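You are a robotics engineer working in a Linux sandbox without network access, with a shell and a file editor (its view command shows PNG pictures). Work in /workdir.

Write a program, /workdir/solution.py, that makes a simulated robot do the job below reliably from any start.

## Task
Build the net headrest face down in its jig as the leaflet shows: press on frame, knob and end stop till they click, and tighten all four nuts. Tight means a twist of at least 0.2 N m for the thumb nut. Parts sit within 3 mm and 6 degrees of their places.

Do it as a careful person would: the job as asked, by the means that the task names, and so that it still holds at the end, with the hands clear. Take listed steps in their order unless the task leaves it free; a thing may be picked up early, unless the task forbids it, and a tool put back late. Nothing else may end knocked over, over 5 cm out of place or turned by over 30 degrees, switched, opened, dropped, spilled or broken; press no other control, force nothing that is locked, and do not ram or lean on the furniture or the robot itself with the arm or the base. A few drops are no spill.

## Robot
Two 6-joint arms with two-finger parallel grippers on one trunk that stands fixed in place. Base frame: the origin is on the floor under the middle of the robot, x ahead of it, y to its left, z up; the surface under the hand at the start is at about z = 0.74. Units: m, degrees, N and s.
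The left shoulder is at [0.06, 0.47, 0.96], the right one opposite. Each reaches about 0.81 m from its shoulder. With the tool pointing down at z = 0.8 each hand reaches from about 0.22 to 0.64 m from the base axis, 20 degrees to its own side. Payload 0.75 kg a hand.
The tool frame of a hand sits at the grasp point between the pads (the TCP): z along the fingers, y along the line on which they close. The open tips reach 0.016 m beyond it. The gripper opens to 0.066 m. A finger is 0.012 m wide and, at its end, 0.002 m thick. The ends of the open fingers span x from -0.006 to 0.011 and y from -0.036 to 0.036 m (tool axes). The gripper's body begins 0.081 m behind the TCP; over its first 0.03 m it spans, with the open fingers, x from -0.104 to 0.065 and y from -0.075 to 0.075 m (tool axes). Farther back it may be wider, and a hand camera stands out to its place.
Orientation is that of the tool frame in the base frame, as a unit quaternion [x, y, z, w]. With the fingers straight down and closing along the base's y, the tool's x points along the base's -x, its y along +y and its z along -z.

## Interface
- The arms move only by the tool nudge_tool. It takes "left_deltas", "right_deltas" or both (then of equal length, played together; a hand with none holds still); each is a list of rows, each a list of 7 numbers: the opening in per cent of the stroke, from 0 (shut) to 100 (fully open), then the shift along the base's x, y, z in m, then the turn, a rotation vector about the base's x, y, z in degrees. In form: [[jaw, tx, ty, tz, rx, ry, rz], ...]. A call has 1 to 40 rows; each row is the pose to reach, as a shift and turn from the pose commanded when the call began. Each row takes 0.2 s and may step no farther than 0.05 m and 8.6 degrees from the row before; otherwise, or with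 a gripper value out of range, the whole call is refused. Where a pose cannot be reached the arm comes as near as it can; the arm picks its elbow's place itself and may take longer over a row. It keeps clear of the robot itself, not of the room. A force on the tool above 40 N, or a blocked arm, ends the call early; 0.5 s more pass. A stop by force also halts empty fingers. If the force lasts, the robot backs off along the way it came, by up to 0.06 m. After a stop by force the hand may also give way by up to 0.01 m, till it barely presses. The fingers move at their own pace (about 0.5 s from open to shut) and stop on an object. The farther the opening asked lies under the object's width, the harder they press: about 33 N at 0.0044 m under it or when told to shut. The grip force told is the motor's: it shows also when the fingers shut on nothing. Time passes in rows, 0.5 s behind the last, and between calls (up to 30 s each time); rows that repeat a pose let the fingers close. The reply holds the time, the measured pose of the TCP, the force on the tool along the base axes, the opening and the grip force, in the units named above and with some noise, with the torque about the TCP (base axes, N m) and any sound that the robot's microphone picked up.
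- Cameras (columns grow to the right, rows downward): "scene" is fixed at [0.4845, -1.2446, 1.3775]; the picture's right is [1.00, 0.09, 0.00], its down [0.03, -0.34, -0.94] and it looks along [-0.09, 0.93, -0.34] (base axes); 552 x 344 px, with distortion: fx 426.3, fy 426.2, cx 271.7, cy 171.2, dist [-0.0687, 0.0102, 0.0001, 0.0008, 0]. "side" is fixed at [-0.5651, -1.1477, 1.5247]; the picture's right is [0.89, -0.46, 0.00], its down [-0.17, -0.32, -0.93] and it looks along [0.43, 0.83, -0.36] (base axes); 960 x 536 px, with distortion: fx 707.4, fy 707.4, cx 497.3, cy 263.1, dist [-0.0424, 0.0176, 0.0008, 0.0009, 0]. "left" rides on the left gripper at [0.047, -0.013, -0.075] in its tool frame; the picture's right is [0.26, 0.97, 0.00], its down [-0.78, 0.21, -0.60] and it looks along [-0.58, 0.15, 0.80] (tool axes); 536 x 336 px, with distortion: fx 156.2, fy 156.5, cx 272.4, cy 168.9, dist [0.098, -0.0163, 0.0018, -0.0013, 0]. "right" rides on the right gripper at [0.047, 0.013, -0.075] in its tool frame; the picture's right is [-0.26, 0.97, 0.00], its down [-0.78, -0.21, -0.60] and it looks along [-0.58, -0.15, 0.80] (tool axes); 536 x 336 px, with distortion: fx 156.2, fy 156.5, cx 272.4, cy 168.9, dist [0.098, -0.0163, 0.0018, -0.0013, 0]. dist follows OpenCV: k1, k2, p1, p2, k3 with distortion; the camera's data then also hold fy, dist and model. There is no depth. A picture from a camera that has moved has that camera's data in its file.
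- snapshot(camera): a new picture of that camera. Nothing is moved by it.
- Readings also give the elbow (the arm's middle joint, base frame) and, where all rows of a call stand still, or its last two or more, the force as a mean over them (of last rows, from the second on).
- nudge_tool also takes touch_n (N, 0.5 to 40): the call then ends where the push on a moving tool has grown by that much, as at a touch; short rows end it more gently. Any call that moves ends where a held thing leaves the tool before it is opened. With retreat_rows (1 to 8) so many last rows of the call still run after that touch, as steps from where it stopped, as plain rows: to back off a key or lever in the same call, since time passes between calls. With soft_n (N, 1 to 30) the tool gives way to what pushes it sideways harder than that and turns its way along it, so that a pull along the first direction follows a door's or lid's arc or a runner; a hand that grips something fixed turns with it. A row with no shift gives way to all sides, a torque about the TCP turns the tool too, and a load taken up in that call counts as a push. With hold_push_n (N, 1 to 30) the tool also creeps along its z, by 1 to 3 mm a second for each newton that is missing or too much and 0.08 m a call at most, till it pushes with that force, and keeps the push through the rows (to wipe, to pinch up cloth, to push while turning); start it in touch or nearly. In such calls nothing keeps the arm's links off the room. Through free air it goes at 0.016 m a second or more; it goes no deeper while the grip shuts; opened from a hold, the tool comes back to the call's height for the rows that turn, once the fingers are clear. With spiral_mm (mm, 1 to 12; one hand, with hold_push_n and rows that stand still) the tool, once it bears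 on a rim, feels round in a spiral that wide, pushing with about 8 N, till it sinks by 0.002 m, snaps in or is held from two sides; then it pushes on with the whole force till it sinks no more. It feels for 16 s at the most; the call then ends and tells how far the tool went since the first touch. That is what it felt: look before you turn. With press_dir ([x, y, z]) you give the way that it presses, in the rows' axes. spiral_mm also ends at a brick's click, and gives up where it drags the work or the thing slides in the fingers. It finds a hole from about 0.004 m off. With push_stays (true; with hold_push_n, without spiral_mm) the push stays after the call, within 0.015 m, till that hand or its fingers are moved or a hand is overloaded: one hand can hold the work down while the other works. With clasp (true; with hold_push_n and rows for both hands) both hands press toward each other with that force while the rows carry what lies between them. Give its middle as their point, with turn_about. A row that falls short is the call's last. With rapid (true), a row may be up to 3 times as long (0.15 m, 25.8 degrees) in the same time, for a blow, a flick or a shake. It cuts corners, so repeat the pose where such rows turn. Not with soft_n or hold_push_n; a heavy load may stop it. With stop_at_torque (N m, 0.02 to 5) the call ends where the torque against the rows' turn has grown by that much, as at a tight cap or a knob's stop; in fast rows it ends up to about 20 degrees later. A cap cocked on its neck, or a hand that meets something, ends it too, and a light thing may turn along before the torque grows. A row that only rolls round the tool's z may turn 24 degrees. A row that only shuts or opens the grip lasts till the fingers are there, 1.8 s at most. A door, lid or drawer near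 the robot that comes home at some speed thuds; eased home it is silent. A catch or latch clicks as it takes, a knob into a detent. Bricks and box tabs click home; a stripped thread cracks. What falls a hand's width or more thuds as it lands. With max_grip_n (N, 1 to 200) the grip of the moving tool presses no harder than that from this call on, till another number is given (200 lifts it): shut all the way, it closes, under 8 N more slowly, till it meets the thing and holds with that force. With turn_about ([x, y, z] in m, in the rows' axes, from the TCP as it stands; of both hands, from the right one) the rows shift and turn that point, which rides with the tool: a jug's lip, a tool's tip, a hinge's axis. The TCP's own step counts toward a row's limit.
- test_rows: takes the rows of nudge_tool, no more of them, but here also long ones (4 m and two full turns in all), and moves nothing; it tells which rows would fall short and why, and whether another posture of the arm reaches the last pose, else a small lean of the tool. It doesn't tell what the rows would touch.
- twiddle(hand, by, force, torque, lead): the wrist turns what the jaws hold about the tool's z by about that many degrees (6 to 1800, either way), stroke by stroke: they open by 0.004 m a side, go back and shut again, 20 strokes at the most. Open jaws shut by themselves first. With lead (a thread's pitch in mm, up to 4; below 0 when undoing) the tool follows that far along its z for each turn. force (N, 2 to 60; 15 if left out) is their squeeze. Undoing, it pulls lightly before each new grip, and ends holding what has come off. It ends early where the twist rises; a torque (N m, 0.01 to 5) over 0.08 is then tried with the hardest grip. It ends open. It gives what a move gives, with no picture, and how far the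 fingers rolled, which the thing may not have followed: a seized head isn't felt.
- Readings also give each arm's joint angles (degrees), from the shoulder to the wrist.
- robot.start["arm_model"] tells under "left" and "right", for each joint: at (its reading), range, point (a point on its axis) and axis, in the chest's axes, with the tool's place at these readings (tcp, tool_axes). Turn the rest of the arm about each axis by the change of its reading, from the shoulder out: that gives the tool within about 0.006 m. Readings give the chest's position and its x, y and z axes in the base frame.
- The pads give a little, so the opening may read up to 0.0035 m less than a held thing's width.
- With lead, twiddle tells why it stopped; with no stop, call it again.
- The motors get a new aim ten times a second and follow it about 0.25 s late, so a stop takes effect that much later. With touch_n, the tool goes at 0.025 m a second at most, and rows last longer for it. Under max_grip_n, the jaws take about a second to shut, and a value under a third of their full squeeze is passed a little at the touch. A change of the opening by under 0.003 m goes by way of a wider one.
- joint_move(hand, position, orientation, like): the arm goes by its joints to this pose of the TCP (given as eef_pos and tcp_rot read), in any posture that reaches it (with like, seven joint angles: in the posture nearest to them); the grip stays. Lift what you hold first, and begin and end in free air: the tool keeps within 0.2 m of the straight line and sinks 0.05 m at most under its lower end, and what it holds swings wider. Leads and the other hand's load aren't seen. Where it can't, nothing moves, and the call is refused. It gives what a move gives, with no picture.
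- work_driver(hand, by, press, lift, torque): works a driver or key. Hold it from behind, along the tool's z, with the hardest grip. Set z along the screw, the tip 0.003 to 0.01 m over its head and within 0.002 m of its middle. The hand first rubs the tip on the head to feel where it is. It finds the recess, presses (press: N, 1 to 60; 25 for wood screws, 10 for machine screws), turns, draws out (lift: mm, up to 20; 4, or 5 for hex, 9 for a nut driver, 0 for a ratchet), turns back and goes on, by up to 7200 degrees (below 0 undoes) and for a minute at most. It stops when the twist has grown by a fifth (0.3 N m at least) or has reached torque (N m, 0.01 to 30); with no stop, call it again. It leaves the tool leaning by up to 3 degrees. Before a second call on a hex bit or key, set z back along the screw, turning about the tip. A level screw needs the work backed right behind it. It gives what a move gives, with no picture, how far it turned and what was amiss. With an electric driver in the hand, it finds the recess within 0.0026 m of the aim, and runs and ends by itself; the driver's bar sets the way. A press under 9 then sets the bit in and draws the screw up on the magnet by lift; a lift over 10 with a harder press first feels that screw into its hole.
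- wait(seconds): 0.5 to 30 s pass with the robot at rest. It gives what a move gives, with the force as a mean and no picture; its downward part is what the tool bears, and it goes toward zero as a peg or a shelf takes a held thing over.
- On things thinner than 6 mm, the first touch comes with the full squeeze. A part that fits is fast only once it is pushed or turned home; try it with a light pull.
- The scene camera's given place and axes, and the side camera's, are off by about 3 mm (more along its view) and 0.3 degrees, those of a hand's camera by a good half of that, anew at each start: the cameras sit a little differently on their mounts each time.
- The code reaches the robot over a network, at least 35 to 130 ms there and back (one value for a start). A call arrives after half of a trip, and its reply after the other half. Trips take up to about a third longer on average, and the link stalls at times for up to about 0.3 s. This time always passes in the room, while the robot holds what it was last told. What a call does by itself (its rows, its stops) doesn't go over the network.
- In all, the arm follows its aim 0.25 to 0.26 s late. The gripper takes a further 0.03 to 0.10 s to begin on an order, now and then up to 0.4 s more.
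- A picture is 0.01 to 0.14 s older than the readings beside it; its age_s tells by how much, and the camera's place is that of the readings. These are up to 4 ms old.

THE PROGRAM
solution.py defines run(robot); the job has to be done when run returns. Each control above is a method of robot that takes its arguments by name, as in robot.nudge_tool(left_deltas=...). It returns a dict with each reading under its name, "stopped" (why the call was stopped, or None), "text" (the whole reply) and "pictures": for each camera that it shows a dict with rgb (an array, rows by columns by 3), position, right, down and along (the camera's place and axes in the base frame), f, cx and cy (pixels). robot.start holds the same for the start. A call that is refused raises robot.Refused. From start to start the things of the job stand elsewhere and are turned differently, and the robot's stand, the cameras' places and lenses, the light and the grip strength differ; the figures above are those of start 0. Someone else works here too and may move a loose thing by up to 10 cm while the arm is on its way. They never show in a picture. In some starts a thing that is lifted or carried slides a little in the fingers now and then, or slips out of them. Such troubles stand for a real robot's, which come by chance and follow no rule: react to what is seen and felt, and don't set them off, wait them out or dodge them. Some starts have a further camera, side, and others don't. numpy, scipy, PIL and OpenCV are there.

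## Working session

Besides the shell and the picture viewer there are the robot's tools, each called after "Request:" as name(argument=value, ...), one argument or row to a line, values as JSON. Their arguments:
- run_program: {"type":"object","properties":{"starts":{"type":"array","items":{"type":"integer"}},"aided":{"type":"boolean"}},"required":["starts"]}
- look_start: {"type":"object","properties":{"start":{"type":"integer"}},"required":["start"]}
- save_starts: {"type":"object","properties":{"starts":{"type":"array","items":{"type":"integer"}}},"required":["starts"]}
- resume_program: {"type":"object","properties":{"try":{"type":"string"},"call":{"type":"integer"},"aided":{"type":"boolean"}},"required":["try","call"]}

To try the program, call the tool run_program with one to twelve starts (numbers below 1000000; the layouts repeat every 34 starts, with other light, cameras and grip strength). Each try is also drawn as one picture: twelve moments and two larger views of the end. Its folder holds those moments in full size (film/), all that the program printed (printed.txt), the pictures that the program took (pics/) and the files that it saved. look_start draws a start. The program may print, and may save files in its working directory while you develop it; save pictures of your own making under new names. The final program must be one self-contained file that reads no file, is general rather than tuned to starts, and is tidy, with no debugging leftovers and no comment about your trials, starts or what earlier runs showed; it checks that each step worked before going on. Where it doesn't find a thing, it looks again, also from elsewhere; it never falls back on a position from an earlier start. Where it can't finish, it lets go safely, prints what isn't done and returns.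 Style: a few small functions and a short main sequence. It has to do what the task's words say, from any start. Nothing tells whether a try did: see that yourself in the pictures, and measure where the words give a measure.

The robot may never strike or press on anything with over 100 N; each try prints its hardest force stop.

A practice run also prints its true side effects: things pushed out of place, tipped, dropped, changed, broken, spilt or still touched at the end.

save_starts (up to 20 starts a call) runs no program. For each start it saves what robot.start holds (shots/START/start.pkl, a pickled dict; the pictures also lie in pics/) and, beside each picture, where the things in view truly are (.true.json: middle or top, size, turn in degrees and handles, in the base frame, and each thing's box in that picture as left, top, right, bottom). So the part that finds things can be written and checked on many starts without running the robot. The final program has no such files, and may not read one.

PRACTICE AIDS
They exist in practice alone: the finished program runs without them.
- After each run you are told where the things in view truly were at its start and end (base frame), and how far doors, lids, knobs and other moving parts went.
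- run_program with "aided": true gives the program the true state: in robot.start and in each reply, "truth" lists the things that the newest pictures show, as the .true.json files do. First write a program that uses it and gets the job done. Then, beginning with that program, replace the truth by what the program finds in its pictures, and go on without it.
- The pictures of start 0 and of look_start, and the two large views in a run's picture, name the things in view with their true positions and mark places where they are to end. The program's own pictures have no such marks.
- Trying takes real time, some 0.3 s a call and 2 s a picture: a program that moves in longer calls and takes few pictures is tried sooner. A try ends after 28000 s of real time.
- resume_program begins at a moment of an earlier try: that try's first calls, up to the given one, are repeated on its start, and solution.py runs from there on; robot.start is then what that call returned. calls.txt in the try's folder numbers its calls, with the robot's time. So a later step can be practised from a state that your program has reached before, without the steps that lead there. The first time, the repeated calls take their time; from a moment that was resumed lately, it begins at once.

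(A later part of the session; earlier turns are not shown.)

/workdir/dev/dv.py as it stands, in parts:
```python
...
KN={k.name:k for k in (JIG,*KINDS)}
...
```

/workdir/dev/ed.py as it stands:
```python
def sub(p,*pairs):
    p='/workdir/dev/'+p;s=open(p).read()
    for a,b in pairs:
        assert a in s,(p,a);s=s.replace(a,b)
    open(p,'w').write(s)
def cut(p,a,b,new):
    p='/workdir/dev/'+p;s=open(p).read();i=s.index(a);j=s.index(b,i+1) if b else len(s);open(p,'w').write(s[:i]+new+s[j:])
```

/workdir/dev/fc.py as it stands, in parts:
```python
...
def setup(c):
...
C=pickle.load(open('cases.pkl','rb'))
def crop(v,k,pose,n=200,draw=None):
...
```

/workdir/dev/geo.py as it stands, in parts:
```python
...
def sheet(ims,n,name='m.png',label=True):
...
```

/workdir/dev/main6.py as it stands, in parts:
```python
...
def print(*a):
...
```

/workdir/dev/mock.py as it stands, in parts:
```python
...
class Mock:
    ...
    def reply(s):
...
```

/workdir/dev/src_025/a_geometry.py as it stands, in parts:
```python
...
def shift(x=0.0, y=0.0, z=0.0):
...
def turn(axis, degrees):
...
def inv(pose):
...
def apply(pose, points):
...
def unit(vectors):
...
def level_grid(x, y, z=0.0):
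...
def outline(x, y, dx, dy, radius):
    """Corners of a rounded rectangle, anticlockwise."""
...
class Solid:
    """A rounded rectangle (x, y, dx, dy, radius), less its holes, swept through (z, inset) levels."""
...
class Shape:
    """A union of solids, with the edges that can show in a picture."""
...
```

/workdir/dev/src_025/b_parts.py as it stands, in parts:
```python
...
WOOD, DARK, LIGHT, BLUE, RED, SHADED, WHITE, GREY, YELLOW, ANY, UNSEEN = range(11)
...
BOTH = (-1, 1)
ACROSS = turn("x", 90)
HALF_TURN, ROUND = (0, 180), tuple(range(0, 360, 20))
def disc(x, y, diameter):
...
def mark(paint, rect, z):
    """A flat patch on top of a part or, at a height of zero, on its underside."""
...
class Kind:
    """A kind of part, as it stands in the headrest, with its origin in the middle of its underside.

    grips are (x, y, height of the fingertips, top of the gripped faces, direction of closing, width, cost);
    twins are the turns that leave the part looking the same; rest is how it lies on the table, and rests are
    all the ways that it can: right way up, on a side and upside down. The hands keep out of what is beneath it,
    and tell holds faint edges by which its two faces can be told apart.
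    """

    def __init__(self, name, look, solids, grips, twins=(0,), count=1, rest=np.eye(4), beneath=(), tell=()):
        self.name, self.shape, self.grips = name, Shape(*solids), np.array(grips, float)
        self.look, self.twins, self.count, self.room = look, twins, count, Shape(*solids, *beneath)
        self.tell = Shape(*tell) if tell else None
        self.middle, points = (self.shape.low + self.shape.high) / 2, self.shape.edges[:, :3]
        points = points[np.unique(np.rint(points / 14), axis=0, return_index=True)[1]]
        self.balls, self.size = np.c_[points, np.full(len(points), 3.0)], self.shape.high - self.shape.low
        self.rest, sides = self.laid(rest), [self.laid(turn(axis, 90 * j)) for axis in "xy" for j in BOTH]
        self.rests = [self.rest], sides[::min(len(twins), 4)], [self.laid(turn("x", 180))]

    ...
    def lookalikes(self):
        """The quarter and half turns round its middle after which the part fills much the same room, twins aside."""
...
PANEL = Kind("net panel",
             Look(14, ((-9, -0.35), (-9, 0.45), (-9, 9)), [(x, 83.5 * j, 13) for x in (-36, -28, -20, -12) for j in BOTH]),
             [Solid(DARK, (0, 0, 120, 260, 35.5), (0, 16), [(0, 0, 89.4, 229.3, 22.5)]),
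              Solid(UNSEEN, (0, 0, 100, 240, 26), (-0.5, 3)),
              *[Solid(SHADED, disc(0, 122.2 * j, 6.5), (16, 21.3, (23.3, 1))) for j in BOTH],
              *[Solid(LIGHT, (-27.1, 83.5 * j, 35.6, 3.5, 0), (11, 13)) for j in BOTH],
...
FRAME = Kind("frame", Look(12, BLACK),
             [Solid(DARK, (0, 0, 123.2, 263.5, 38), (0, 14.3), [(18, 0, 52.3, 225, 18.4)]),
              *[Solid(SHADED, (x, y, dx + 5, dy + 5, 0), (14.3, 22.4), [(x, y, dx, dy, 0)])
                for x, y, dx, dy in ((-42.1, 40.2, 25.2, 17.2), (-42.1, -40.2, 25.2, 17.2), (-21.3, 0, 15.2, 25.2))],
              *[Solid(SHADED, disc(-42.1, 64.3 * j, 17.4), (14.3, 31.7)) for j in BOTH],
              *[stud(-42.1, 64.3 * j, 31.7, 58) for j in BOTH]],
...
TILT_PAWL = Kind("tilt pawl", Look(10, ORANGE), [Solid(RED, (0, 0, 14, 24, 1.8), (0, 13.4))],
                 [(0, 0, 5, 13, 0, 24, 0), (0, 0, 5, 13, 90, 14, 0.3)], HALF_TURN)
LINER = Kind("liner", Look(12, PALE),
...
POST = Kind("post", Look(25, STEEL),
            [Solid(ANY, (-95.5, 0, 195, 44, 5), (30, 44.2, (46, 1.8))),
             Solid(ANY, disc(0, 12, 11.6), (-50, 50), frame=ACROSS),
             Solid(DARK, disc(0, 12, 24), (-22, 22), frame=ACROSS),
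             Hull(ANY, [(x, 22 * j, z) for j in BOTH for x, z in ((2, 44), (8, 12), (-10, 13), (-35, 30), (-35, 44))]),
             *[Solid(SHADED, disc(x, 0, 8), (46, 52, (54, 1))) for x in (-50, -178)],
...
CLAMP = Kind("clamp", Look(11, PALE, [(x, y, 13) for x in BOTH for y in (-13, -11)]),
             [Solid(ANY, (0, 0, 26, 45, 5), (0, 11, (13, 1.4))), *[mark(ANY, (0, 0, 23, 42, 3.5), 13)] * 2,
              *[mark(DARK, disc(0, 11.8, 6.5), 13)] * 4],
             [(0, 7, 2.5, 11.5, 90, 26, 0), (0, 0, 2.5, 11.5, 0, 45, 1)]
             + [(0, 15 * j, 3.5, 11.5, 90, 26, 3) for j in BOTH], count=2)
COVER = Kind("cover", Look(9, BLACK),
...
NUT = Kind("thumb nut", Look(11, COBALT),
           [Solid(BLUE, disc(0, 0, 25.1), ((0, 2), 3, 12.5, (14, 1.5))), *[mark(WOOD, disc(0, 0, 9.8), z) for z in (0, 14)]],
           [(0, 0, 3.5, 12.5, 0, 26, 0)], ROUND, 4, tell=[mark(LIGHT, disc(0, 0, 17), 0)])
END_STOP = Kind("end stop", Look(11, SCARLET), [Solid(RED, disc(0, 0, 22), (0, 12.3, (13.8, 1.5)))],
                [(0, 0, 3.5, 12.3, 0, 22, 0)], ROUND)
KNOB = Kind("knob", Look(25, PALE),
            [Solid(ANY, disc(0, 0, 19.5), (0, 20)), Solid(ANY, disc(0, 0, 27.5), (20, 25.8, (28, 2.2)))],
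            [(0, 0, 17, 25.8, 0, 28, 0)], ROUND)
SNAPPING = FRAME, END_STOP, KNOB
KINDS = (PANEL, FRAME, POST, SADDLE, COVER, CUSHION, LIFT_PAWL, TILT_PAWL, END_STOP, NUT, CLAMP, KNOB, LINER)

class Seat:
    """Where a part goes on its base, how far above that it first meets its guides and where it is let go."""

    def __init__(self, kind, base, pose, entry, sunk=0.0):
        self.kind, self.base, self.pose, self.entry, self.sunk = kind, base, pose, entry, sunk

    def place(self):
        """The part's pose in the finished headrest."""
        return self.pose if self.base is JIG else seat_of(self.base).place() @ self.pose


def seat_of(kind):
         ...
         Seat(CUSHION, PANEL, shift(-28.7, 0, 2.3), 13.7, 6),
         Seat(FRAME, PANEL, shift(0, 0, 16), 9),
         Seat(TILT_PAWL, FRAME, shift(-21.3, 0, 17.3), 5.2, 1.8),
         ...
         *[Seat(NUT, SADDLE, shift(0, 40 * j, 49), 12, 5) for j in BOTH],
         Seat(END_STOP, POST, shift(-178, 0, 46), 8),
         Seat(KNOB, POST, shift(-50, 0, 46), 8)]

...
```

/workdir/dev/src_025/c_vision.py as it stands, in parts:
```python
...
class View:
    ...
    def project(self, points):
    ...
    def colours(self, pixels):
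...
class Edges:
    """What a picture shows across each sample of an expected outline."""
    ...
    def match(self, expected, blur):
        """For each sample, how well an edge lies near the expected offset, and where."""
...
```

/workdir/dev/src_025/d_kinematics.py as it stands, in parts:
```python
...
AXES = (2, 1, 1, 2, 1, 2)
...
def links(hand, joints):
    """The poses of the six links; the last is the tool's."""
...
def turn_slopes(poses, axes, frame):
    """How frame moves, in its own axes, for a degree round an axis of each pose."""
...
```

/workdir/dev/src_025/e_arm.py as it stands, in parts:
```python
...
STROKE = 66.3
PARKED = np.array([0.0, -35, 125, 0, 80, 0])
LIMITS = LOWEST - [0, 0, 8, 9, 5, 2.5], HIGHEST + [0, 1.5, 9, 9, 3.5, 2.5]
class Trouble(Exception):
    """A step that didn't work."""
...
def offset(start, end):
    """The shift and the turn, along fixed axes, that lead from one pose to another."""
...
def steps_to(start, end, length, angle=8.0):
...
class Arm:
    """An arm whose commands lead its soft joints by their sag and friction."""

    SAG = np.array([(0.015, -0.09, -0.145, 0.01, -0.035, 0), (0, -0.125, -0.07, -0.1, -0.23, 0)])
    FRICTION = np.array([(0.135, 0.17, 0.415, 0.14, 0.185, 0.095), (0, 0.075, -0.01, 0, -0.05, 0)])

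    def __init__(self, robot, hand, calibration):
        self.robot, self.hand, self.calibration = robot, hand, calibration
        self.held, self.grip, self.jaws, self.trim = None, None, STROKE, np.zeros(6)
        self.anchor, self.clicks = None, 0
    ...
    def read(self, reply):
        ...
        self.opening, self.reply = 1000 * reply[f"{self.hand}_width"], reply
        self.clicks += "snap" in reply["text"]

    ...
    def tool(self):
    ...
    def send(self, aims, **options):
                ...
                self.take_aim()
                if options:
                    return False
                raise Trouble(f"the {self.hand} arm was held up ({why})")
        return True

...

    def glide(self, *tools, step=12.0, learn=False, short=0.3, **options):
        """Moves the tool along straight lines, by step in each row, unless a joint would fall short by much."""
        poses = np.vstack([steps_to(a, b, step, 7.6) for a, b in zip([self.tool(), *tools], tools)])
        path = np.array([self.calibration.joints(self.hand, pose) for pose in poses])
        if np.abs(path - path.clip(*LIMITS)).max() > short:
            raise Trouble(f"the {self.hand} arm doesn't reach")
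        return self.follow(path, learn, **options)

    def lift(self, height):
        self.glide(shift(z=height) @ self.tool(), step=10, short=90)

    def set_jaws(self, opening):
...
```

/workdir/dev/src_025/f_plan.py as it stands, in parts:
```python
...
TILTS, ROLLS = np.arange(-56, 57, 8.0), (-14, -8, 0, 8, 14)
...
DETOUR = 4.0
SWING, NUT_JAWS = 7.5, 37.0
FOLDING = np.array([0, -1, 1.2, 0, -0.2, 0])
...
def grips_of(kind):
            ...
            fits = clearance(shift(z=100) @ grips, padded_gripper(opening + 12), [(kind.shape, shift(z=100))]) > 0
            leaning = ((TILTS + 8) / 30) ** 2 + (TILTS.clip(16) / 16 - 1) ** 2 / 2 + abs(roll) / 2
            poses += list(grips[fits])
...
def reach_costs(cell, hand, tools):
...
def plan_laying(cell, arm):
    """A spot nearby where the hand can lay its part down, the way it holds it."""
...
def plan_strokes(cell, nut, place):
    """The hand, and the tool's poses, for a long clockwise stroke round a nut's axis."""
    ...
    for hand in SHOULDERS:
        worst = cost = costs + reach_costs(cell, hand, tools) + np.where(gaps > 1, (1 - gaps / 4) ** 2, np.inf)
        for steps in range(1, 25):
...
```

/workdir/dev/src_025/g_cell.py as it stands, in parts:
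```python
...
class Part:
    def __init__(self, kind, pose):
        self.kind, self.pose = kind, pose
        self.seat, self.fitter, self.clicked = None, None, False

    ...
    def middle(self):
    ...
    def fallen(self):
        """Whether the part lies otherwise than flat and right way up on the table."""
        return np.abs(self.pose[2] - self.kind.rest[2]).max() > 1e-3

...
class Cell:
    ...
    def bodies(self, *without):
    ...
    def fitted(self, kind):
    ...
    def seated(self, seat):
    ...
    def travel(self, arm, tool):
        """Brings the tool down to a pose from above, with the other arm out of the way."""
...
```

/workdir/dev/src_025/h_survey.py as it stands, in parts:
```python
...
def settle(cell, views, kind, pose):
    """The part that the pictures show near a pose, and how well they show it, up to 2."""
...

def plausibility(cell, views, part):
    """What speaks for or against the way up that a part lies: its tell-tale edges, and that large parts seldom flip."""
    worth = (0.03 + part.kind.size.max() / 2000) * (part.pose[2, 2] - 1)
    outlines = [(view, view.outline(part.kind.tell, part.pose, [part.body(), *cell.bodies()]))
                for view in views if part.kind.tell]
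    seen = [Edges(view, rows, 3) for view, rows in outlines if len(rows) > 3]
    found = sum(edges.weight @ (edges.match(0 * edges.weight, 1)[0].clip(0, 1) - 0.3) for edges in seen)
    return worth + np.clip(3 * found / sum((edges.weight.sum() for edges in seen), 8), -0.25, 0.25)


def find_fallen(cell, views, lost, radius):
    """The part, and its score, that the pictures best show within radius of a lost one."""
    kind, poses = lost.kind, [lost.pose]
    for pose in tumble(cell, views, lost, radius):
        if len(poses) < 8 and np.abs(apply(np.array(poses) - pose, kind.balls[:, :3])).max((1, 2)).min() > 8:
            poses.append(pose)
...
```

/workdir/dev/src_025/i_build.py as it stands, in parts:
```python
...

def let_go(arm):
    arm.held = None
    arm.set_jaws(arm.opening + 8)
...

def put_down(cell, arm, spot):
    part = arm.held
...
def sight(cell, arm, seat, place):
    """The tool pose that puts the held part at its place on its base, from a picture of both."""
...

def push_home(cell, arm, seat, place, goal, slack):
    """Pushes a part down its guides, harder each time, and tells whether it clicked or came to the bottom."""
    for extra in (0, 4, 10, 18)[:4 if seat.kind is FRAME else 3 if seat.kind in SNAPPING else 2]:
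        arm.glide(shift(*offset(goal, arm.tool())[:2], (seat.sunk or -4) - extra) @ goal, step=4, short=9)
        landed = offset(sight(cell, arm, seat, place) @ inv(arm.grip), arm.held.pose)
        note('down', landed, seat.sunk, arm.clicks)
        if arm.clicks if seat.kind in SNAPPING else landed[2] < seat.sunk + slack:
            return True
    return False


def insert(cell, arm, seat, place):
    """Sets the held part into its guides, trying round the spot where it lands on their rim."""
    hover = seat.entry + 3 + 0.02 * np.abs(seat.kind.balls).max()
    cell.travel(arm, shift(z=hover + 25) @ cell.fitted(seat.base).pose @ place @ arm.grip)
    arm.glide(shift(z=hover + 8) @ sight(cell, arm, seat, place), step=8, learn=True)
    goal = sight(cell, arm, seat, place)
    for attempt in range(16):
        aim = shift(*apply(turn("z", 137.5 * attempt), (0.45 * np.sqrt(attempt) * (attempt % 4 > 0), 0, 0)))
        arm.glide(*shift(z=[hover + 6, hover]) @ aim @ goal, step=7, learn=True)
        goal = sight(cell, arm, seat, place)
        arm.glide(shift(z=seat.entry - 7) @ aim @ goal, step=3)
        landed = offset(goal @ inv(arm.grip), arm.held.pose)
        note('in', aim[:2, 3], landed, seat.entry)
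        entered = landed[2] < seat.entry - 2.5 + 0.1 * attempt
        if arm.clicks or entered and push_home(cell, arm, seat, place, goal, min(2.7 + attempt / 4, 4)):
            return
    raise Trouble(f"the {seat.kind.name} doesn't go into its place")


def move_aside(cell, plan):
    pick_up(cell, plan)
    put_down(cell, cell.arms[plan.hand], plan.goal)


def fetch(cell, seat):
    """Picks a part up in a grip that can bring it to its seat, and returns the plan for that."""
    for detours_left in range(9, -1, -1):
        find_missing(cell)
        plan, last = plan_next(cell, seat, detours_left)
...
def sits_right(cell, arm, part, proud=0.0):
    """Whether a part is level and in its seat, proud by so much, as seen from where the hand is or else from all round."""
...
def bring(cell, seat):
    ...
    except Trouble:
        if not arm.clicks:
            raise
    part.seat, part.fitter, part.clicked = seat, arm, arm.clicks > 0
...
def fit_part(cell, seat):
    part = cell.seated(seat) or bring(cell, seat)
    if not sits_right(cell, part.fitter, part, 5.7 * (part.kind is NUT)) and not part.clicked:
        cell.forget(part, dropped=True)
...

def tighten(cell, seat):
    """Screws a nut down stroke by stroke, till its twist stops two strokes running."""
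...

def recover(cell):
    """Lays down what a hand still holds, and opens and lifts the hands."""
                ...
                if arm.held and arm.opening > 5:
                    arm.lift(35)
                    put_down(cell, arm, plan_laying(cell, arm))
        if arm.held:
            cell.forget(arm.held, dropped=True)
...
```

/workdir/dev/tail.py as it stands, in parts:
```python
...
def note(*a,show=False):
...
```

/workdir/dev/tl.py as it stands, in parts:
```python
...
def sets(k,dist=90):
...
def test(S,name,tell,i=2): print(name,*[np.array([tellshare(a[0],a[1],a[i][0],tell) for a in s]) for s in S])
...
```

```bash
cd /workdir/dev; cat > e1.py <<'E'
from ed import *
sub('src/b_parts.py',
('''[Solid(ANY, (-95.5, 0, 195, 44, 5), (30, 44.2, (46, 1.8))),''','''[Solid(ANY, (-93.5, 0, 197.4, 44, 3), (30, 44.5, (46, 1.5))),'''),
('Solid(DARK, disc(0, 12, 24), (-22, 22), frame=ACROSS)','Solid(ANY, disc(0, 12, 24), (-22, 22), frame=ACROSS)'),
('((2, 44), (8, 12), (-10, 13), (-35, 30), (-35, 44))','((5.2, 44.5), (11.7, 14.5), (-10, 13), (-34, 30), (-34, 44.5))'),
('rest=np.eye(4), beneath=(), tell=()):','rest=np.eye(4), beneath=(), tell=(), lean=-8):'),
('self.tell = Shape(*tell) if tell else None','self.tell, self.lean = Shape(*tell) if tell else None, lean'),
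('''    and tell holds faint edges by which its two faces can be told apart.
''','''    tell holds faint edges by which its two faces can be told apart, and lean is the hand's tilt that shows it best.
'''),
('[(0, 0, 3.5, 12.3, 0, 22, 0)], ROUND)','[(0, 0, 3.5, 12.3, 0, 22, 0)], ROUND, tell=[mark(DARK, disc(0, 0, 8.6), 0)], lean=8)'),
('[(0, 0, 17, 25.8, 0, 28, 0)], ROUND)','[(0, 0, 17, 25.8, 0, 28, 0)], ROUND, lean=20)'),
('SNAPPING = FRAME, END_STOP, KNOB\n',''),
('''how far above that it first meets its guides and where it is let go."""

    def __init__(self, kind, base, pose, entry, sunk=0.0):
        self.kind, self.base, self.pose, self.entry, self.sunk = kind, base, pose, entry, sunk
''','''how far above that it first meets its guides and where it is let go.

    snaps are the pushes, in newtons, to try on a part that has to click.
    """

    def __init__(self, kind, base, pose, entry, sunk=0.0, snaps=()):
        self.kind, self.base, self.pose, self.entry, self.sunk, self.snaps = kind, base, pose, entry, sunk, snaps
'''),
('Seat(FRAME, PANEL, shift(0, 0, 16), 9)','Seat(FRAME, PANEL, shift(0, 0, 16), 9, snaps=(4, 9, 15))'),
('''         Seat(END_STOP, POST, shift(-178, 0, 46), 8),
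         Seat(KNOB, POST, shift(-50, 0, 46), 8)]''','''         Seat(KNOB, POST, shift(-50, 0, 46), 8, snaps=(2, 4, 7)),
         Seat(END_STOP, POST, shift(-178, 0, 46), 8, snaps=(2, 4, 6))]'''))
sub('src/f_plan.py',('((TILTS + 8) / 30) ** 2','((TILTS - kind.lean) / 30) ** 2'),
('worst = cost = costs + reach_costs(cell, hand, tools) +','worst = cost = costs + 2 * reach_costs(cell, hand, tools) +'))
sub('src/e_arm.py',
('self.clicks += "snap" in reply["text"]','self.clicks += reply["text"].count("snap") - reply["text"].count("pop")'),
('''(0, 0.075, -0.01, 0, -0.05, 0)])
''','''(0, 0.075, -0.01, 0, -0.05, 0)])
    GIVE = np.array([0.9, 0.23, 0.25, 0.7, 1.2, 5])
'''),
('''                if options:
''','''                if why and "torque grew" in why:
'''),
('''    def glide(self, *tools, step=12.0, learn=False, short=0.3, **options):
        """Moves the tool along straight lines, by step in each row, unless a joint would fall short by much."""
        poses = np.vstack([steps_to(a, b, step, 7.6) for''','''    def glide(self, *tools, step=12.0, swing=7.6, learn=False, short=0.3, push=0.0, **options):
        """Moves the tool along straight lines, by step or swing in each row, unless a joint would fall short by much.

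        At the end it bears straight down for a moment with about push newtons.
        """
        poses = np.vstack([steps_to(a, b, step, swing) for'''),
('''doesn't reach")
''','''doesn't reach")
        if push:
            poses = links(self.hand, path[-1])
            torques = -push * np.degrees(turn_slopes(poses, AXES, shift(*poses[-1, :3, 3]))[2]) / 1000
            path = [*path, *path[-1] + np.outer(PULSE, self.GIVE * torques)]
'''),
('PARKED = ','PULSE = (0.25, 0.5, 0.75, 1, 1, 1, 1, 1, 0.6, 0.3)\nPARKED = '))
sub('src/g_cell.py',('return np.abs(self.pose[2] - self.kind.rest[2]).max() > 1e-3','return not np.allclose(self.pose[2], self.kind.rest[2], atol=1e-3)'),
('self.seat, self.fitter, self.clicked = None, None, False','self.seat, self.fitter, self.clicked, self.turned = None, None, False, 0.0'))
cut('src/i_build.py','def push_home','def move_aside','''def push_home(cell, arm, seat, place, goal, slack):
    """Pushes a part down its guides, harder each time, and tells whether it clicked or came to the bottom."""
    bottom = shift(*offset(goal, arm.tool())[:2], seat.sunk or -4) @ goal
    for push in seat.snaps or (0, 3):
        arm.glide(bottom, step=4, short=9, push=push)
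        landed = offset(sight(cell, arm, seat, place) @ inv(arm.grip), arm.held.pose)
        note('down', landed, seat.sunk, arm.clicks)
        down = landed[2] < seat.sunk + slack
        if arm.clicks > 0 or down and not seat.snaps:
            return True
        if np.hypot(*landed[:2]) > 3.5 or landed[2] < -3:
            return False
    return landed[2] < 1.5


def insert(cell, arm, seat, place):
    """Sets the held part into its guides, trying round the spot where it lands on their rim."""
    hover, pushes = seat.entry + 3 + 0.02 * np.abs(seat.kind.balls).max(), 0
    cell.travel(arm, shift(z=hover + 25) @ cell.fitted(seat.base).pose @ place @ arm.grip)
    arm.glide(shift(z=hover + 8) @ sight(cell, arm, seat, place), step=8, learn=True)
    goal = sight(cell, arm, seat, place)
    for attempt in range(16):
        aim = shift(*apply(turn("z", 137.5 * attempt), (0.45 * np.sqrt(attempt) * (attempt % 4 > 0), 0, 0)))
        arm.glide(*shift(z=[hover + 6, hover]) @ aim @ goal, step=7, learn=True)
        goal = sight(cell, arm, seat, place)
        arm.glide(shift(z=seat.entry - 7) @ aim @ goal, step=3)
        landed = offset(goal @ inv(arm.grip), arm.held.pose)
        note('in', aim[:2, 3], landed, seat.entry)
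        skid = max(np.hypot(*landed[:2]) - 2, 0) * bool(seat.snaps)
        if arm.clicks > 0 or landed[2] + skid < seat.entry - 2.5 + 0.1 * attempt:
            if push_home(cell, arm, seat, place, goal, min(2.7 + attempt / 4, 4)):
                return
            pushes += 1
            if pushes == (2 if seat.snaps else 6):
                break
    raise Trouble(f"the {seat.kind.name} doesn't go into its place")


''')
sub('src/i_build.py',('''        if not arm.clicks:
''','''        if arm.clicks < 1:
'''),('5.7 * (part.kind is NUT)','THREAD * (part.kind is NUT)'),
('''                    arm.lift(35)
                    put_down(cell, arm, plan_laying(cell, arm))
''','''                    arm.lift(35)
                    put_down(cell, arm, plan_laying(cell, arm), doubtful=True)
'''),('def put_down(cell, arm, spot):','def put_down(cell, arm, spot, doubtful=False):'),
('''    let_go(arm)
    if part.fallen():''','''    let_go(arm)
    if doubtful or part.fallen():'''))
sub('src/f_plan.py',('SWING, NUT_JAWS = 7.5, 37.0','SWING, NUT_JAWS, THREAD = 7.5, 37.0, 5.7'))
cut('src/i_build.py','def tighten','def recover','''def stroke(arm, nut, tools, torque, swing=7.6):
    """Grips a nut afresh and turns it through the tool's poses; tells whether its twist rose to the torque."""
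    def reached():
        return np.argmin([np.linalg.norm(offset(arm.tool(), tool)) for tool in tools])

    tools = shift(z=max(THREAD - nut.turned / 360, 1.2)) @ tools
    arm.glide(*tools[reached()::-1], step=6, learn=True)
    if np.linalg.norm(offset(arm.tool(), tools[0])[:3]) > 3:
        note('again', offset(tools[0], arm.tool()))
        arm.glide(*shift(z=[14, 0]) @ tools[0], step=6, learn=True)
    arm.set_jaws(0)
    if abs(arm.opening - 24.5) > 2.5 or nut.turned > 4000:
        raise Trouble("a thumb nut doesn't screw down")
    stopped = not arm.glide(*tools[1:int(3.3 * swing) + 1], swing=swing, stop_at_torque=torque)
    nut.turned += SWING * reached()
    note('turn', arm.opening, reached(), offset(tools[reached()], arm.tool()), torque, stopped)
    arm.set_jaws(NUT_JAWS)
    return stopped


def tighten(cell, seat):
    """Spins a nut down stroke by stroke till it is tight, and proves that with a slow, harder stroke."""
    nut, tight = cell.seated(seat), False
    hand, tools = plan_strokes(cell, nut, cell.fitted(seat.base).pose @ seat.pose)
    arm = cell.arms[hand]
    note('strokes', hand, len(tools), tools[0][:3, 2])
    arm.jaws = NUT_JAWS
    cell.travel(arm, shift(z=34) @ tools[0])
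    while not tight:
        tight = stroke(arm, nut, tools, 0.22) and any(stroke(arm, nut, tools, torque, 2) for torque in (0.32, 0.23))
    arm.lift(40)
    note('turned', nut.turned)
    if not sits_right(cell, arm, nut):
        raise Trouble("a thumb nut is stiff before it is down")


''')
E
python e1.py; cat t.py | head -50; cat tl.py fc.py ft.py
```

```text
from lib import *
if __name__=='__main__': print('   ',' '.join(f'{s.kind.name.split()[-1][:7]:7}' for s in SEATS))
ALL=(6,11,16,24,26,33,12,4,5,19,9,18,0,1,15,25,28,8,10,13,14,17,20,21,22,23,29,30,32,27,2,3,7,31)
def fake(s):
    T=truths(s);c=Cell.__new__(Cell);c.jig=Part(JIG,np.eye(4));c.leaflet=shift(175 if s%34 in(24,26,6,11,16,33) else 160);c.calibration=Calibration();c.calibration.values[:2]=np.array([t for t in T if t['name']=='headrest post'][0]['centre'][:2])*1e3+[47,396]
    c.parts=[Part(NAMES[t['name']],inv(c.calibration.jig())@true_pose(t)) for t in T if t['name'] in NAMES];return c
if __name__=='__main__':
  for s in eval(sys.argv[1]):
    c=fake(s);o=[];t0=time.time()
    for seat in SEATS:
        tag=''
        if not [p for p in c.loose() if p.kind is seat.kind]: o.append('?');continue
        try:
            for k in range(10):
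                pl,last=plan_next(c,seat,9-k);pl.part.pose=pl.goal
                if last: break
                tag+='*' if pl.part.kind is seat.kind else 'C'
            p=pl.part;o.append(f"{pl.hand[0]}{np.degrees(np.arcsin(-pl.grip[2,0])):+03.0f}{tag or '/'}{pl.cost:<2.0f}")
        except Trouble:
            p=[p for p in c.loose() if p.kind is seat.kind][0]
            Q=[Plan(c,h,p,p.pose,seat.place(),seat.sunk) for h in SHOULDERS];o.append(tag+'XX'+''.join('-'if np.isinf(x.min()) else n for q in Q for n,x in (('t',q.take_costs),('p',q.put_costs)))+'X')
        p.pose=seat.place();p.seat=seat
    print(f'{s:3}',*o,'%.0f'%(time.time()-t0),flush=True)
from fc import *
def tellshare(cell,views,part,tell,blur=1):
    S=[Edges(v,r,3) for v in views for r in [v.outline(tell,part.pose,[*cell.bodies()])] if len(r)>3]
    if not S: return 0
    w=np.hstack([e.weight for e in S]);f=np.hstack([e.match(0*e.weight,blur)[0] for e in S]).clip(0,1)
    return (w*f).sum()/w.sum()
def sets(k,dist=90):
    FL=shift(*k.middle)@turn('y' if k is CLAMP else 'x',180)@shift(*-k.middle);A=[];Bq=[]
    for c in C:
        cell,kk,far,near=setup(c)
        if kk is k and (c['t']['tilt']>150 or c['t']['tilt']<30): (A if c['t']['tilt']>150 else Bq).append((cell,near,settle(cell,near,k,c['pose']@(np.eye(4) if c['t']['tilt']>150 else FL)),settle(cell,near,k,c['pose']@(FL if c['t']['tilt']>150 else np.eye(4)))))
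        for p in cell.loose(k):
            if np.linalg.norm(p.middle()-apply(c['pose'],kk.middle))<dist and not p.fallen() and len(Bq)<12:
                c2=setup(c)[0];c2.parts=[q for q in cell.parts if q is not p];Bq.append((c2,near,settle(c2,near,k,p.pose@FL),settle(c2,near,k,p.pose)))
    print(k.name,'flipped-upright score: truly flipped',np.array([a[2][1]-a[3][1] for a in A]),'upright',np.array([a[2][1]-a[3][1] for a in Bq]))
    return A,Bq
def test(S,name,tell,i=2): print(name,*[np.array([tellshare(a[0],a[1],a[i][0],tell) for a in s]) for s in S])
UP=turn('x',180)
if __name__=='__main__':
    S=sets(NUT,110)
    for d in (16,17,18,19):
      for pn,paint in (('light',LIGHT),): test(S,f'{d} {pn}',Shape(Solid(paint,disc(0,0,d),(-.05,),frame=UP)))
    S=sets(LIFT_PAWL,150)
    for x in (23,23.6,24.4):
      for pn,paint in (('light',LIGHT),('any',ANY)):
        t=Shape(*[Solid(paint,((x+7)*i,0,14,14,0),(-.05,),frame=UP) for i in BOTH]);t.edges=t.edges[abs(t.edges[:,0])<x+.1];test(S,f'{x} {pn}',t)
from dv import *
import os
def cases(runs=((24,39),(24,44),(24,45))):
    C=[]
    for r,s in runs:
        L=log(r,s);V={l['call']:l for l in L if l['kind']=='view'}
        for c in L:
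            if c['kind']=='case':
                for k in ('far','near'): c[k]=[dict(V[n],pose=p) for n,p in c[k]]
                c['id']=f"{s}/{c['call']}";C.append(c)
    return C
def setup(c):
    cell=Cell.__new__(Cell);cell.jig=Part(JIG,np.eye(4));cell.leaflet=c['leaflet'];cell.calibration=Calibration();cell.calibration.values=c['values'];cell.parts=[];cell.dropped=[]
    for n,p,s in c['parts']: q=Part(KN[n],p);q.seat=s or None;cell.parts.append(q)
    return cell,KN[c['name']],[mkview(l) for l in c['far']],[mkview(l) for l in c['near']]
def err(k,a,b): return min(np.linalg.norm(apply(a@turn('z',t),k.balls[:,:3])-apply(b,k.balls[:,:3]),axis=1).max() for t in (range(0,360,3) if k.twins==ROUND else k.twins))
if not os.path.exists('cases.pkl'): pickle.dump(cases(),open('cases.pkl','wb'))
C=pickle.load(open('cases.pkl','rb'))
def crop(v,k,pose,n=200,draw=None):
    px=v.project(apply(pose,k.balls[:,:3]));c=(px.max(0)+px.min(0))/2;z=n/(np.ptp(px,axis=0).max()*1.3+14)
    im=cv2.warpAffine((255*(v.rgb/255)**0.8).astype('u1'),np.array([[z,0,n/2-z*c[0]],[0,z,n/2-z*c[1]]]),(n,n),flags=cv2.INTER_CUBIC)
    if draw is not None:
        for u in ((v.project(v.outline(k.shape,draw)[:,:3])-c)*z+n/2).round().astype(int): cv2.circle(im,tuple(map(int,u)),0,(255,255,0),-1)
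    return im
if __name__=='__main__':
    for i,c in enumerate(C): print(i,c['id'],c['name'],len(c['far']),apply(c['pose'],KN[c['name']].middle).round(),c['t']['tilt'],'%.0f'%tilt_of(c['pose']),'from',apply(c['lost'],KN[c['name']].middle).round())
from fc import *
def one(i):
    c=C[i];cell,k,far,near=setup(c);t=time.time();lost=Part(k,c['lost'])
    p,s=find_fallen(cell,far,lost,160);t1=time.time()-t;d=np.linalg.norm(p.middle()-apply(c['pose'],k.middle))
    q=p if d<25 else Part(k,shift(8,-8,4)@levelled(k,k.rest,c['pose']))
    q,s2=find_fallen(cell,near,q,30);t2=time.time()-t-t1;e=err(k,q.pose,c['pose'])
    return f"{i:2} {k.name:10} t{c['t']['tilt']:3} far {s:.2f}/{settle(cell,far,k,c['pose'])[1]:.2f} d{d:3.0f} e{err(k,p.pose,c['pose']):3.0f} | near {s2:.2f}/{settle(cell,near,k,c['pose'])[1]:.2f} e{e:3.0f} t{tilt_of(q.pose):3.0f} {t1:.0f}+{t2:.0f}s {'FAR'*int(d>25)} {'NEAR'*int(e>5)}"
if __name__=='__main__':
    import multiprocessing as mp
    I=eval(sys.argv[1]) if len(sys.argv)>1 else range(len(C))
    with mp.Pool(2) as P:
        for o in P.imap(one,I): print(o,flush=True)
```

```bash
cd /workdir/dev; cat > e1.py <<'E'
from ed import *
sub('src/i_build.py',('def stroke(arm, nut, tools, torque, swing=7.6):','def stroke(arm, nut, tools, torque, slow=False):'),
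('arm.glide(*tools[1:int(3.3 * swing) + 1], swing=swing, stop_at_torque=torque)','arm.glide(*tools[1:7 if slow else None], swing=2 if slow else 7.6, stop_at_torque=torque)'),
('stroke(arm, nut, tools, torque, 2)','stroke(arm, nut, tools, torque, True)'))
E
python e1.py; python fc.py | sed -n '29,50p'; cat > a.py <<'E'
from tl import *
S=sets(END_STOP,130)
for d in (7.5,8.5,9.5): test(S,f'{d}',Shape(mark(DARK,disc(0,0,d),0)))
S=sets(TILT_PAWL,130)
for x,w in ((1.9,1),(1.9,1.6),(2.5,1.5),(3,1.5)): test(S,f'{x} {w}',Shape(*[mark(DARK,(x*i,0,w,20,0),13.4) for i in BOTH]),3)
S=sets(CLAMP,130)
E
python a.py
```

```text
28 46/95 end stop 0 [ -76. -479.   10.] 84 84 from [ -80. -479.   11.]
29 46/117 end stop 0 [ -84. -469.    6.] 180 179 from [ -84. -467.    7.]
30 46/138 end stop 0 [-197. -449.   11.] 90 89 from [-195. -449.   11.]
31 46/160 end stop 0 [ -93. -298.    7.] 0 0 from [ -93. -298.    7.]
32 46/182 tilt pawl 0 [-158. -313.   12.] 90 91 from [-157. -315.   12.]
33 46/205 tilt pawl 0 [-157. -315.    7.] 90 90 from [-156. -314.    7.]
34 46/226 tilt pawl 0 [-189. -465.    6.] 90 87 from [-188. -465.    7.]
35 46/249 tilt pawl 0 [ -75. -469.    7.] 0 1 from [ -74. -468.    7.]
36 46/271 clamp 0 [-114.  333.   11.] 90 91 from [-114.  333.   13.]
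37 46/294 clamp 0 [-174.  361.    5.] 0 2 from [-174.  360.    6.]
38 46/316 liner 0 [-156. -313.    8.] 90 91 from [-155. -315.    8.]
39 46/337 liner 0 [-154. -316.    8.] 180 177 from [-154. -314.    8.]
40 46/358 liner 0 [-175. -465.    8.] 90 90 from [-174. -464.    8.]
41 46/379 liner 0 [-171. -322.    8.] 0 1 from [-169. -322.    8.]
42 46/401 cover 0 [-160. -416.  109.] 48 47 from [-146. -457.   54.]
43 40/101 end stop 0 [ -48. -466.   12.] 90 89 from [ -48. -466.   11.]
44 53/98 net panel 3 [  8. 185.  21.] -1 12 from [  2. 236. 160.]
45 53/449 cover 3 [-116. -197.    9.] -1 2 from [-161.  -60.  139.]
46 53/477 cover 3 [ -54. -250.    6.] -1 0 from [ -45. -263.   28.]
end stop flipped-upright score: truly flipped [-0.04] upright [-0.02 -0.05 -0.02 -0.03 -0.04 -0.01 -0.02]
7.5 [0.91] [0.03 0.01 0.01 0.02 0.02 0.02 0.01]
8.5 [0.95] [0.03 0.01 0.01 0.02 0.01 0.01 0.02]
9.5 [0.74] [0.03 0.01 0.01 0.01 0.01 0.01 0.01]
tilt pawl flipped-upright score: truly flipped [] upright [-0.02 -0.01  0.01 -0.01 -0.  ]
1.9 1 [] [0.22 0.32 0.35 0.38 0.23]
1.9 1.6 [] [0.19 0.34 0.31 0.35 0.16]
2.5 1.5 [] [0.15 0.27 0.27 0.4  0.17]
3 1.5 [] [0.14 0.33 0.38 0.39 0.22]
clamp flipped-upright score: truly flipped [] upright [-0.28 -0.26 -0.5  -0.37 -0.19]
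```

```bash
cd /workdir/dev; cat > a.py <<'E'
from fc import *
A=[]
for i,c in enumerate(C):
    if c['name'] in ('clamp','tilt pawl','cover') and c['t']['tilt']>40:
        cell,k,far,near=setup(c);A+=[crop(v,k,c['pose'],175) for v in near];print(i,k.name,c['t']['tilt'])
sheet(A,9)
E
python a.py
```

```text
32 tilt pawl 90
33 tilt pawl 90
34 tilt pawl 90
36 clamp 90
42 cover 48
```

View /workdir/dev/m.png

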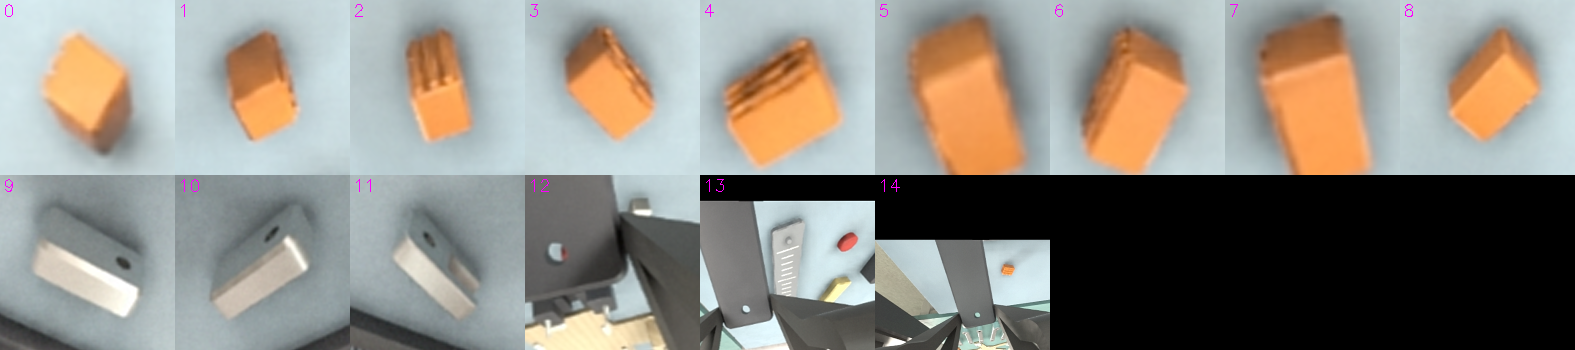

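```bash
cd /workdir/dev; cat > e1.py <<'E'
from ed import *
sub('src/b_parts.py',
('(0, 0, 5, 13, 90, 14, 0.3)], HALF_TURN)','(0, 0, 5, 13, 90, 14, 0.3)], HALF_TURN,\n                 tell=[mark(ANY, (2 * i, 0, 2, 18, 0), 13.4) for i in BOTH])'),
('*[mark(DARK, disc(0, 11.8, 6.5), 13)] * 4]','*[mark(DARK, disc(0, 11.8, 6.5), z) for z in (0, 13)] * 4]'),
('for j in BOTH], count=2)','for j in BOTH], count=2, tell=[mark(ANY, (0, -12, 12, 21, 0), 0)])'),
('disc(0, 0, 8.6), 0)','disc(0, 0, 8.2), 0)'))
E
python e1.py; cat > a.py <<'E'
from fc import *
for i in range(28,42):
    c=C[i];cell,k,far,near=setup(c)
    F=[settle(cell,near,k,c['pose']@f) for f in k.lookalikes()]
    print(i,k.name,c['t']['tilt'],*[f"[{p.pose[0,2]:.1f},{p.pose[1,2]:.1f},{p.pose[2,2]:.1f}]{s:.2f}{plausibility(cell,near,p):+.2f}" for p,s in F])
c=C[36];cell,k,far,near=setup(c);A=[]
for f in k.lookalikes():
    p,s=settle(cell,near,k,c['pose']@f)
    for v in near:
        if apply(inv(p.pose),v.pose[:3,3])[2]<-20:
            im=v.colours(v.project(apply(p.pose,level_grid(np.arange(-20,20,.125),np.arange(-30,30,.125),0)))).astype('u1');im[::40,::5]=255;im[::5,::40]=255;A.append(im)
sheet(A,3)
E
python a.py
```

```text
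28 end stop 84 [-0.2,1.0,0.1]1.76+0.21 [0.2,-1.0,-0.1]1.71-0.29
29 end stop 180 [0.0,0.0,-1.0]1.77+0.17 [-0.0,-0.0,1.0]1.80-0.00
30 end stop 90 [0.9,-0.5,0.0]1.75+0.14 [-0.9,0.5,-0.0]1.73+0.13
31 end stop 0 [0.0,0.0,1.0]1.80-0.00 [-0.0,-0.0,-1.0]1.75-0.33
32 tilt pawl 90 [-1.0,-0.2,-0.0]1.62-0.22 [0.2,-1.0,-0.0]1.63-0.24 [1.0,0.2,0.0]1.62+0.21 [-0.2,1.0,0.0]1.63+0.21
33 tilt pawl 90 [-1.0,-0.3,-0.0]1.64+0.21 [0.0,0.0,1.0]1.61-0.25 [1.0,0.3,0.0]1.64+0.21 [-0.0,-0.0,-1.0]1.60-0.08
34 tilt pawl 90 [0.6,-0.8,0.1]1.64-0.17 [-0.0,0.0,1.0]1.64-0.25 [-0.6,0.8,-0.1]1.69-0.30 [0.0,-0.0,-1.0]1.63-0.08
35 tilt pawl 0 [-0.0,0.0,1.0]1.56+0.25 [-0.2,-1.0,0.0]1.54+0.21 [0.0,-0.0,-1.0]1.55-0.08 [0.2,1.0,-0.0]1.53-0.29
36 clamp 90 [-0.3,-0.9,-0.0]1.54+0.20 [-0.3,-0.9,-0.0]1.41-0.03 [0.3,0.9,0.0]1.43-0.30 [0.3,0.9,0.0]1.32-0.22
37 clamp 0 [0.0,0.0,1.0]1.50+0.25 [0.0,0.0,1.0]1.36+0.25 [0.0,-0.1,-1.0]1.25-0.35 [0.0,0.0,-1.0]1.14-0.35
38 liner 90 [-0.2,1.0,-0.0]1.52-0.04 [0.2,-1.0,0.0]1.34-0.04 [0.0,-0.0,-1.0]1.43-0.08 [-0.0,0.0,1.0]1.38-0.00
39 liner 180 [0.0,-0.1,-1.0]1.57-0.08 [-0.0,0.1,1.0]1.46-0.00 [0.2,-1.0,0.1]1.45-0.04 [-0.2,1.0,-0.1]1.45-0.05
40 liner 90 [-0.2,1.0,0.0]1.58-0.04 [0.2,-1.0,-0.1]1.25-0.04 [-0.0,-0.0,1.0]1.43-0.00 [0.0,0.0,-1.0]1.42-0.08
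41 liner 0 [-0.0,0.0,1.0]1.60-0.00 [0.0,0.0,-1.0]1.42-0.08 [-0.9,0.4,-0.0]1.35-0.04 [0.9,-0.4,0.0]1.45-0.04
```

View /workdir/dev/m.png

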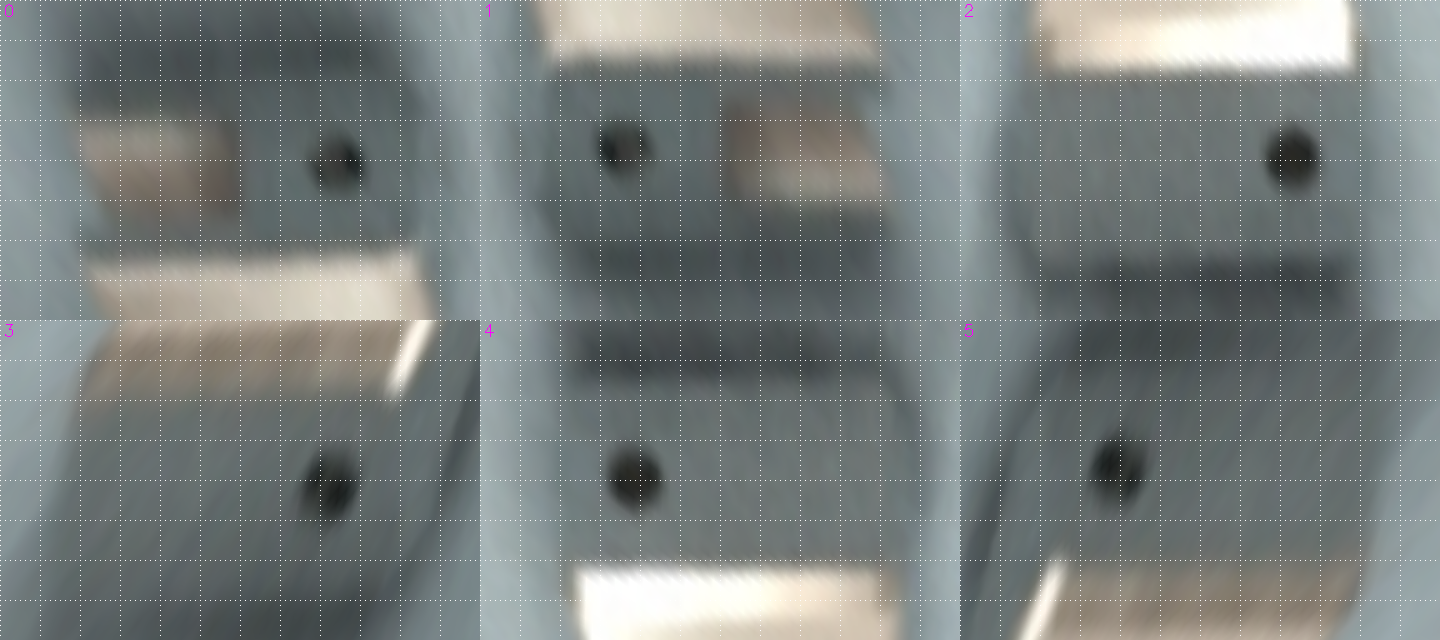

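```bash
cd /workdir/dev; cat > e1.py <<'E'
from ed import *
sub('src/b_parts.py',('mark(ANY, (0, -12, 12, 21, 0), 0)','mark(ANY, (0, -9, 12, 18, 0), 0)'))
cut('src/h_survey.py','def plausibility','def find_fallen','''def plausibility(cell, views, part):
    """What speaks for or against the way up that a part lies: its tell-tale edges, and that large parts seldom flip."""
    kind, found, length = part.kind, 0, 8
    for view in views if kind.tell else ():
        face = apply(part.pose, kind.tell.edges[:, :3].mean(0))
        outward = part.pose[:3, 2] * np.sign(kind.tell.low[2] - kind.middle[2])
        rows = view.outline(kind.tell, part.pose, cell.bodies())
        if len(rows) > 3 and unit(view.pose[:3, 3] - face) @ outward > 0.3:
            edges = Edges(view, rows, 3)
            found += edges.weight @ (edges.match(np.zeros(len(rows)), 1)[0].clip(0, 1) - 0.3)
            length += edges.weight.sum()
    return (0.03 + kind.size.max() / 2000) * (part.pose[2, 2] - 1) + 0.25 * np.tanh(6 * found / length)


''')
sub('src/i_build.py',('''    note('turned', nut.turned)
''','''    note('turned', nut.turned)
    cell.fitted(POST).pose = seat_of(POST).place()  # The nuts draw the post into its detents.
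'''))
E
python e1.py; cat > a.py <<'E'
from fc import *
for i in range(42):
    c=C[i]
    if not KN[c['name']].tell: continue
    cell,k,far,near=setup(c)
    F=[settle(cell,near,k,c['pose']@f) for f in k.lookalikes()]
    print(i,k.name,c['t']['tilt'],*[f"[{p.pose[0,2]:.1f},{p.pose[1,2]:.1f},{p.pose[2,2]:.1f}]{s:.2f}{plausibility(cell,near,p):+.2f}" for p,s in F])
E
python a.py; python t.py "6,0,15,27,2,7"
```

```text
6 lift pawl 180 [0.0,0.0,-1.0]1.58+0.02 [-0.0,-0.0,1.0]1.58-0.00
7 clamp 0 [0.0,-0.1,1.0]1.11-0.00 [0.1,-0.1,1.0]0.99-0.00 [-0.1,-0.0,-1.0]0.96-0.30 [-0.2,0.2,-1.0]0.64-0.26
9 thumb nut 180 [0.0,-0.0,-1.0]1.29+0.13 [-0.0,0.0,1.0]1.31-0.00
10 thumb nut 90 [-0.6,0.8,0.0]1.38-0.04 [0.6,-0.8,-0.1]1.32-0.23
15 lift pawl 0 [-0.0,0.0,1.0]1.75-0.00 [0.0,-0.0,-1.0]1.75-0.35
17 clamp 21 [0.1,-0.4,0.9]1.52-0.01 [0.1,-0.4,0.9]1.36-0.01 [-0.2,0.2,-1.0]1.18-0.31 [0.2,0.3,-0.9]0.76-0.28
19 thumb nut 180 [0.0,0.0,-1.0]1.30+0.11 [0.0,-0.0,1.0]1.29-0.00
20 thumb nut 180 [0.0,-0.0,-1.0]1.32+0.08 [-0.0,0.0,1.0]1.28-0.00
21 end stop 0 [0.0,0.0,1.0]1.71-0.00 [-0.0,-0.0,-1.0]1.68-0.30
27 lift pawl 0 [-0.0,0.0,1.0]1.50-0.00 [0.0,-0.0,-1.0]1.48-0.34
28 end stop 84 [-0.2,1.0,0.1]1.76+0.16 [0.2,-1.0,-0.1]1.71-0.22
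29 end stop 180 [0.0,0.0,-1.0]1.77+0.17 [-0.0,-0.0,1.0]1.80-0.00
30 end stop 90 [0.9,-0.5,0.0]1.75-0.04 [-0.9,0.5,-0.0]1.73-0.04
31 end stop 0 [0.0,0.0,1.0]1.80-0.00 [-0.0,-0.0,-1.0]1.75-0.30
32 tilt pawl 90 [-1.0,-0.2,-0.0]1.62-0.22 [0.2,-1.0,-0.0]1.63-0.04 [1.0,0.2,0.0]1.62-0.04 [-0.2,1.0,0.0]1.63+0.18
33 tilt pawl 90 [-1.0,-0.3,-0.0]1.64+0.17 [0.0,0.0,1.0]1.61-0.22 [1.0,0.3,0.0]1.64-0.04 [-0.0,-0.0,-1.0]1.60-0.08
34 tilt pawl 90 [0.6,-0.8,0.1]1.64-0.06 [-0.0,0.0,1.0]1.64-0.22 [-0.6,0.8,-0.1]1.69-0.22 [0.0,-0.0,-1.0]1.63-0.08
35 tilt pawl 0 [-0.0,0.0,1.0]1.56+0.24 [-0.2,-1.0,0.0]1.54-0.17 [0.0,-0.0,-1.0]1.55-0.08 [0.2,1.0,-0.0]1.53-0.19
36 clamp 90 [-0.3,-0.9,-0.0]1.54+0.15 [-0.3,-0.9,-0.0]1.41-0.02 [0.3,0.9,0.0]1.43-0.23 [0.3,0.9,0.0]1.32-0.19
37 clamp 0 [0.0,0.0,1.0]1.50-0.00 [0.0,0.0,1.0]1.36-0.00 [0.0,-0.1,-1.0]1.25-0.33 [0.0,0.0,-1.0]1.14-0.32
    panel   cushion frame   pawl    liner   liner   saddle  pawl    post    clamp   clamp   cover   nut     nut     nut     nut     knob    stop   
  6 l-08/0  r-32/3  l-08/0  r-32/2  l-08/0  r-40/3  r-08C0  r-16/1  r-32/3  l-08/0  l-08/5  r-08/0  r-16/0  l+16/1  ? ? l+16/0  r+08/0  26
  0 l-24/5  r-24/2  l-32*2  r-24/1  r-08/0  r-24/1  r-08/0  r+08/1  r-08/0  r+00*0  l-16*0  r-08/0  r-24/0  l-16/0  ? ? l+16/0  r+08/0  35
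 15 l-32/2  r-24/2  l-32/2  r-24/1  r-08/0  r-24/1  r-08/0  r+08/1  r-08/0  r-08*0  l-16/0  r-08/0  r-08/0  l+08/0  ? ? l+16/0  r+08/0  25
 27 l-39C13 r+24/3  r-40CC*5  r-16/1  r-16/0  r+32/4  r-08/0  r-16/1  r-08/0  r-08/0  l-32/8  r-08/0  r-08/0  l-32/1  ? ? l+32/1  r+08/0  30
  2 l-32/18 r+40/15 r-40CCC*16 r-40/12 r-32/6  l-39*12 r-16/1  r-16/1  r+16C6  r-40/2  l-40*9  r-16/0  r-24/0  l-32*1  ? ? r+24/0  r+08/0  32
  7 l-40/15 r+40/15 r-40CCC*15 r-39/10 r-32/6  l-39*12 r-24/1  r+08/1  r+16/6  r-24/6  l-40*9  r-16/0  r-24/1  l-32/1  ? ? r+24/0  r+08/0  27
```

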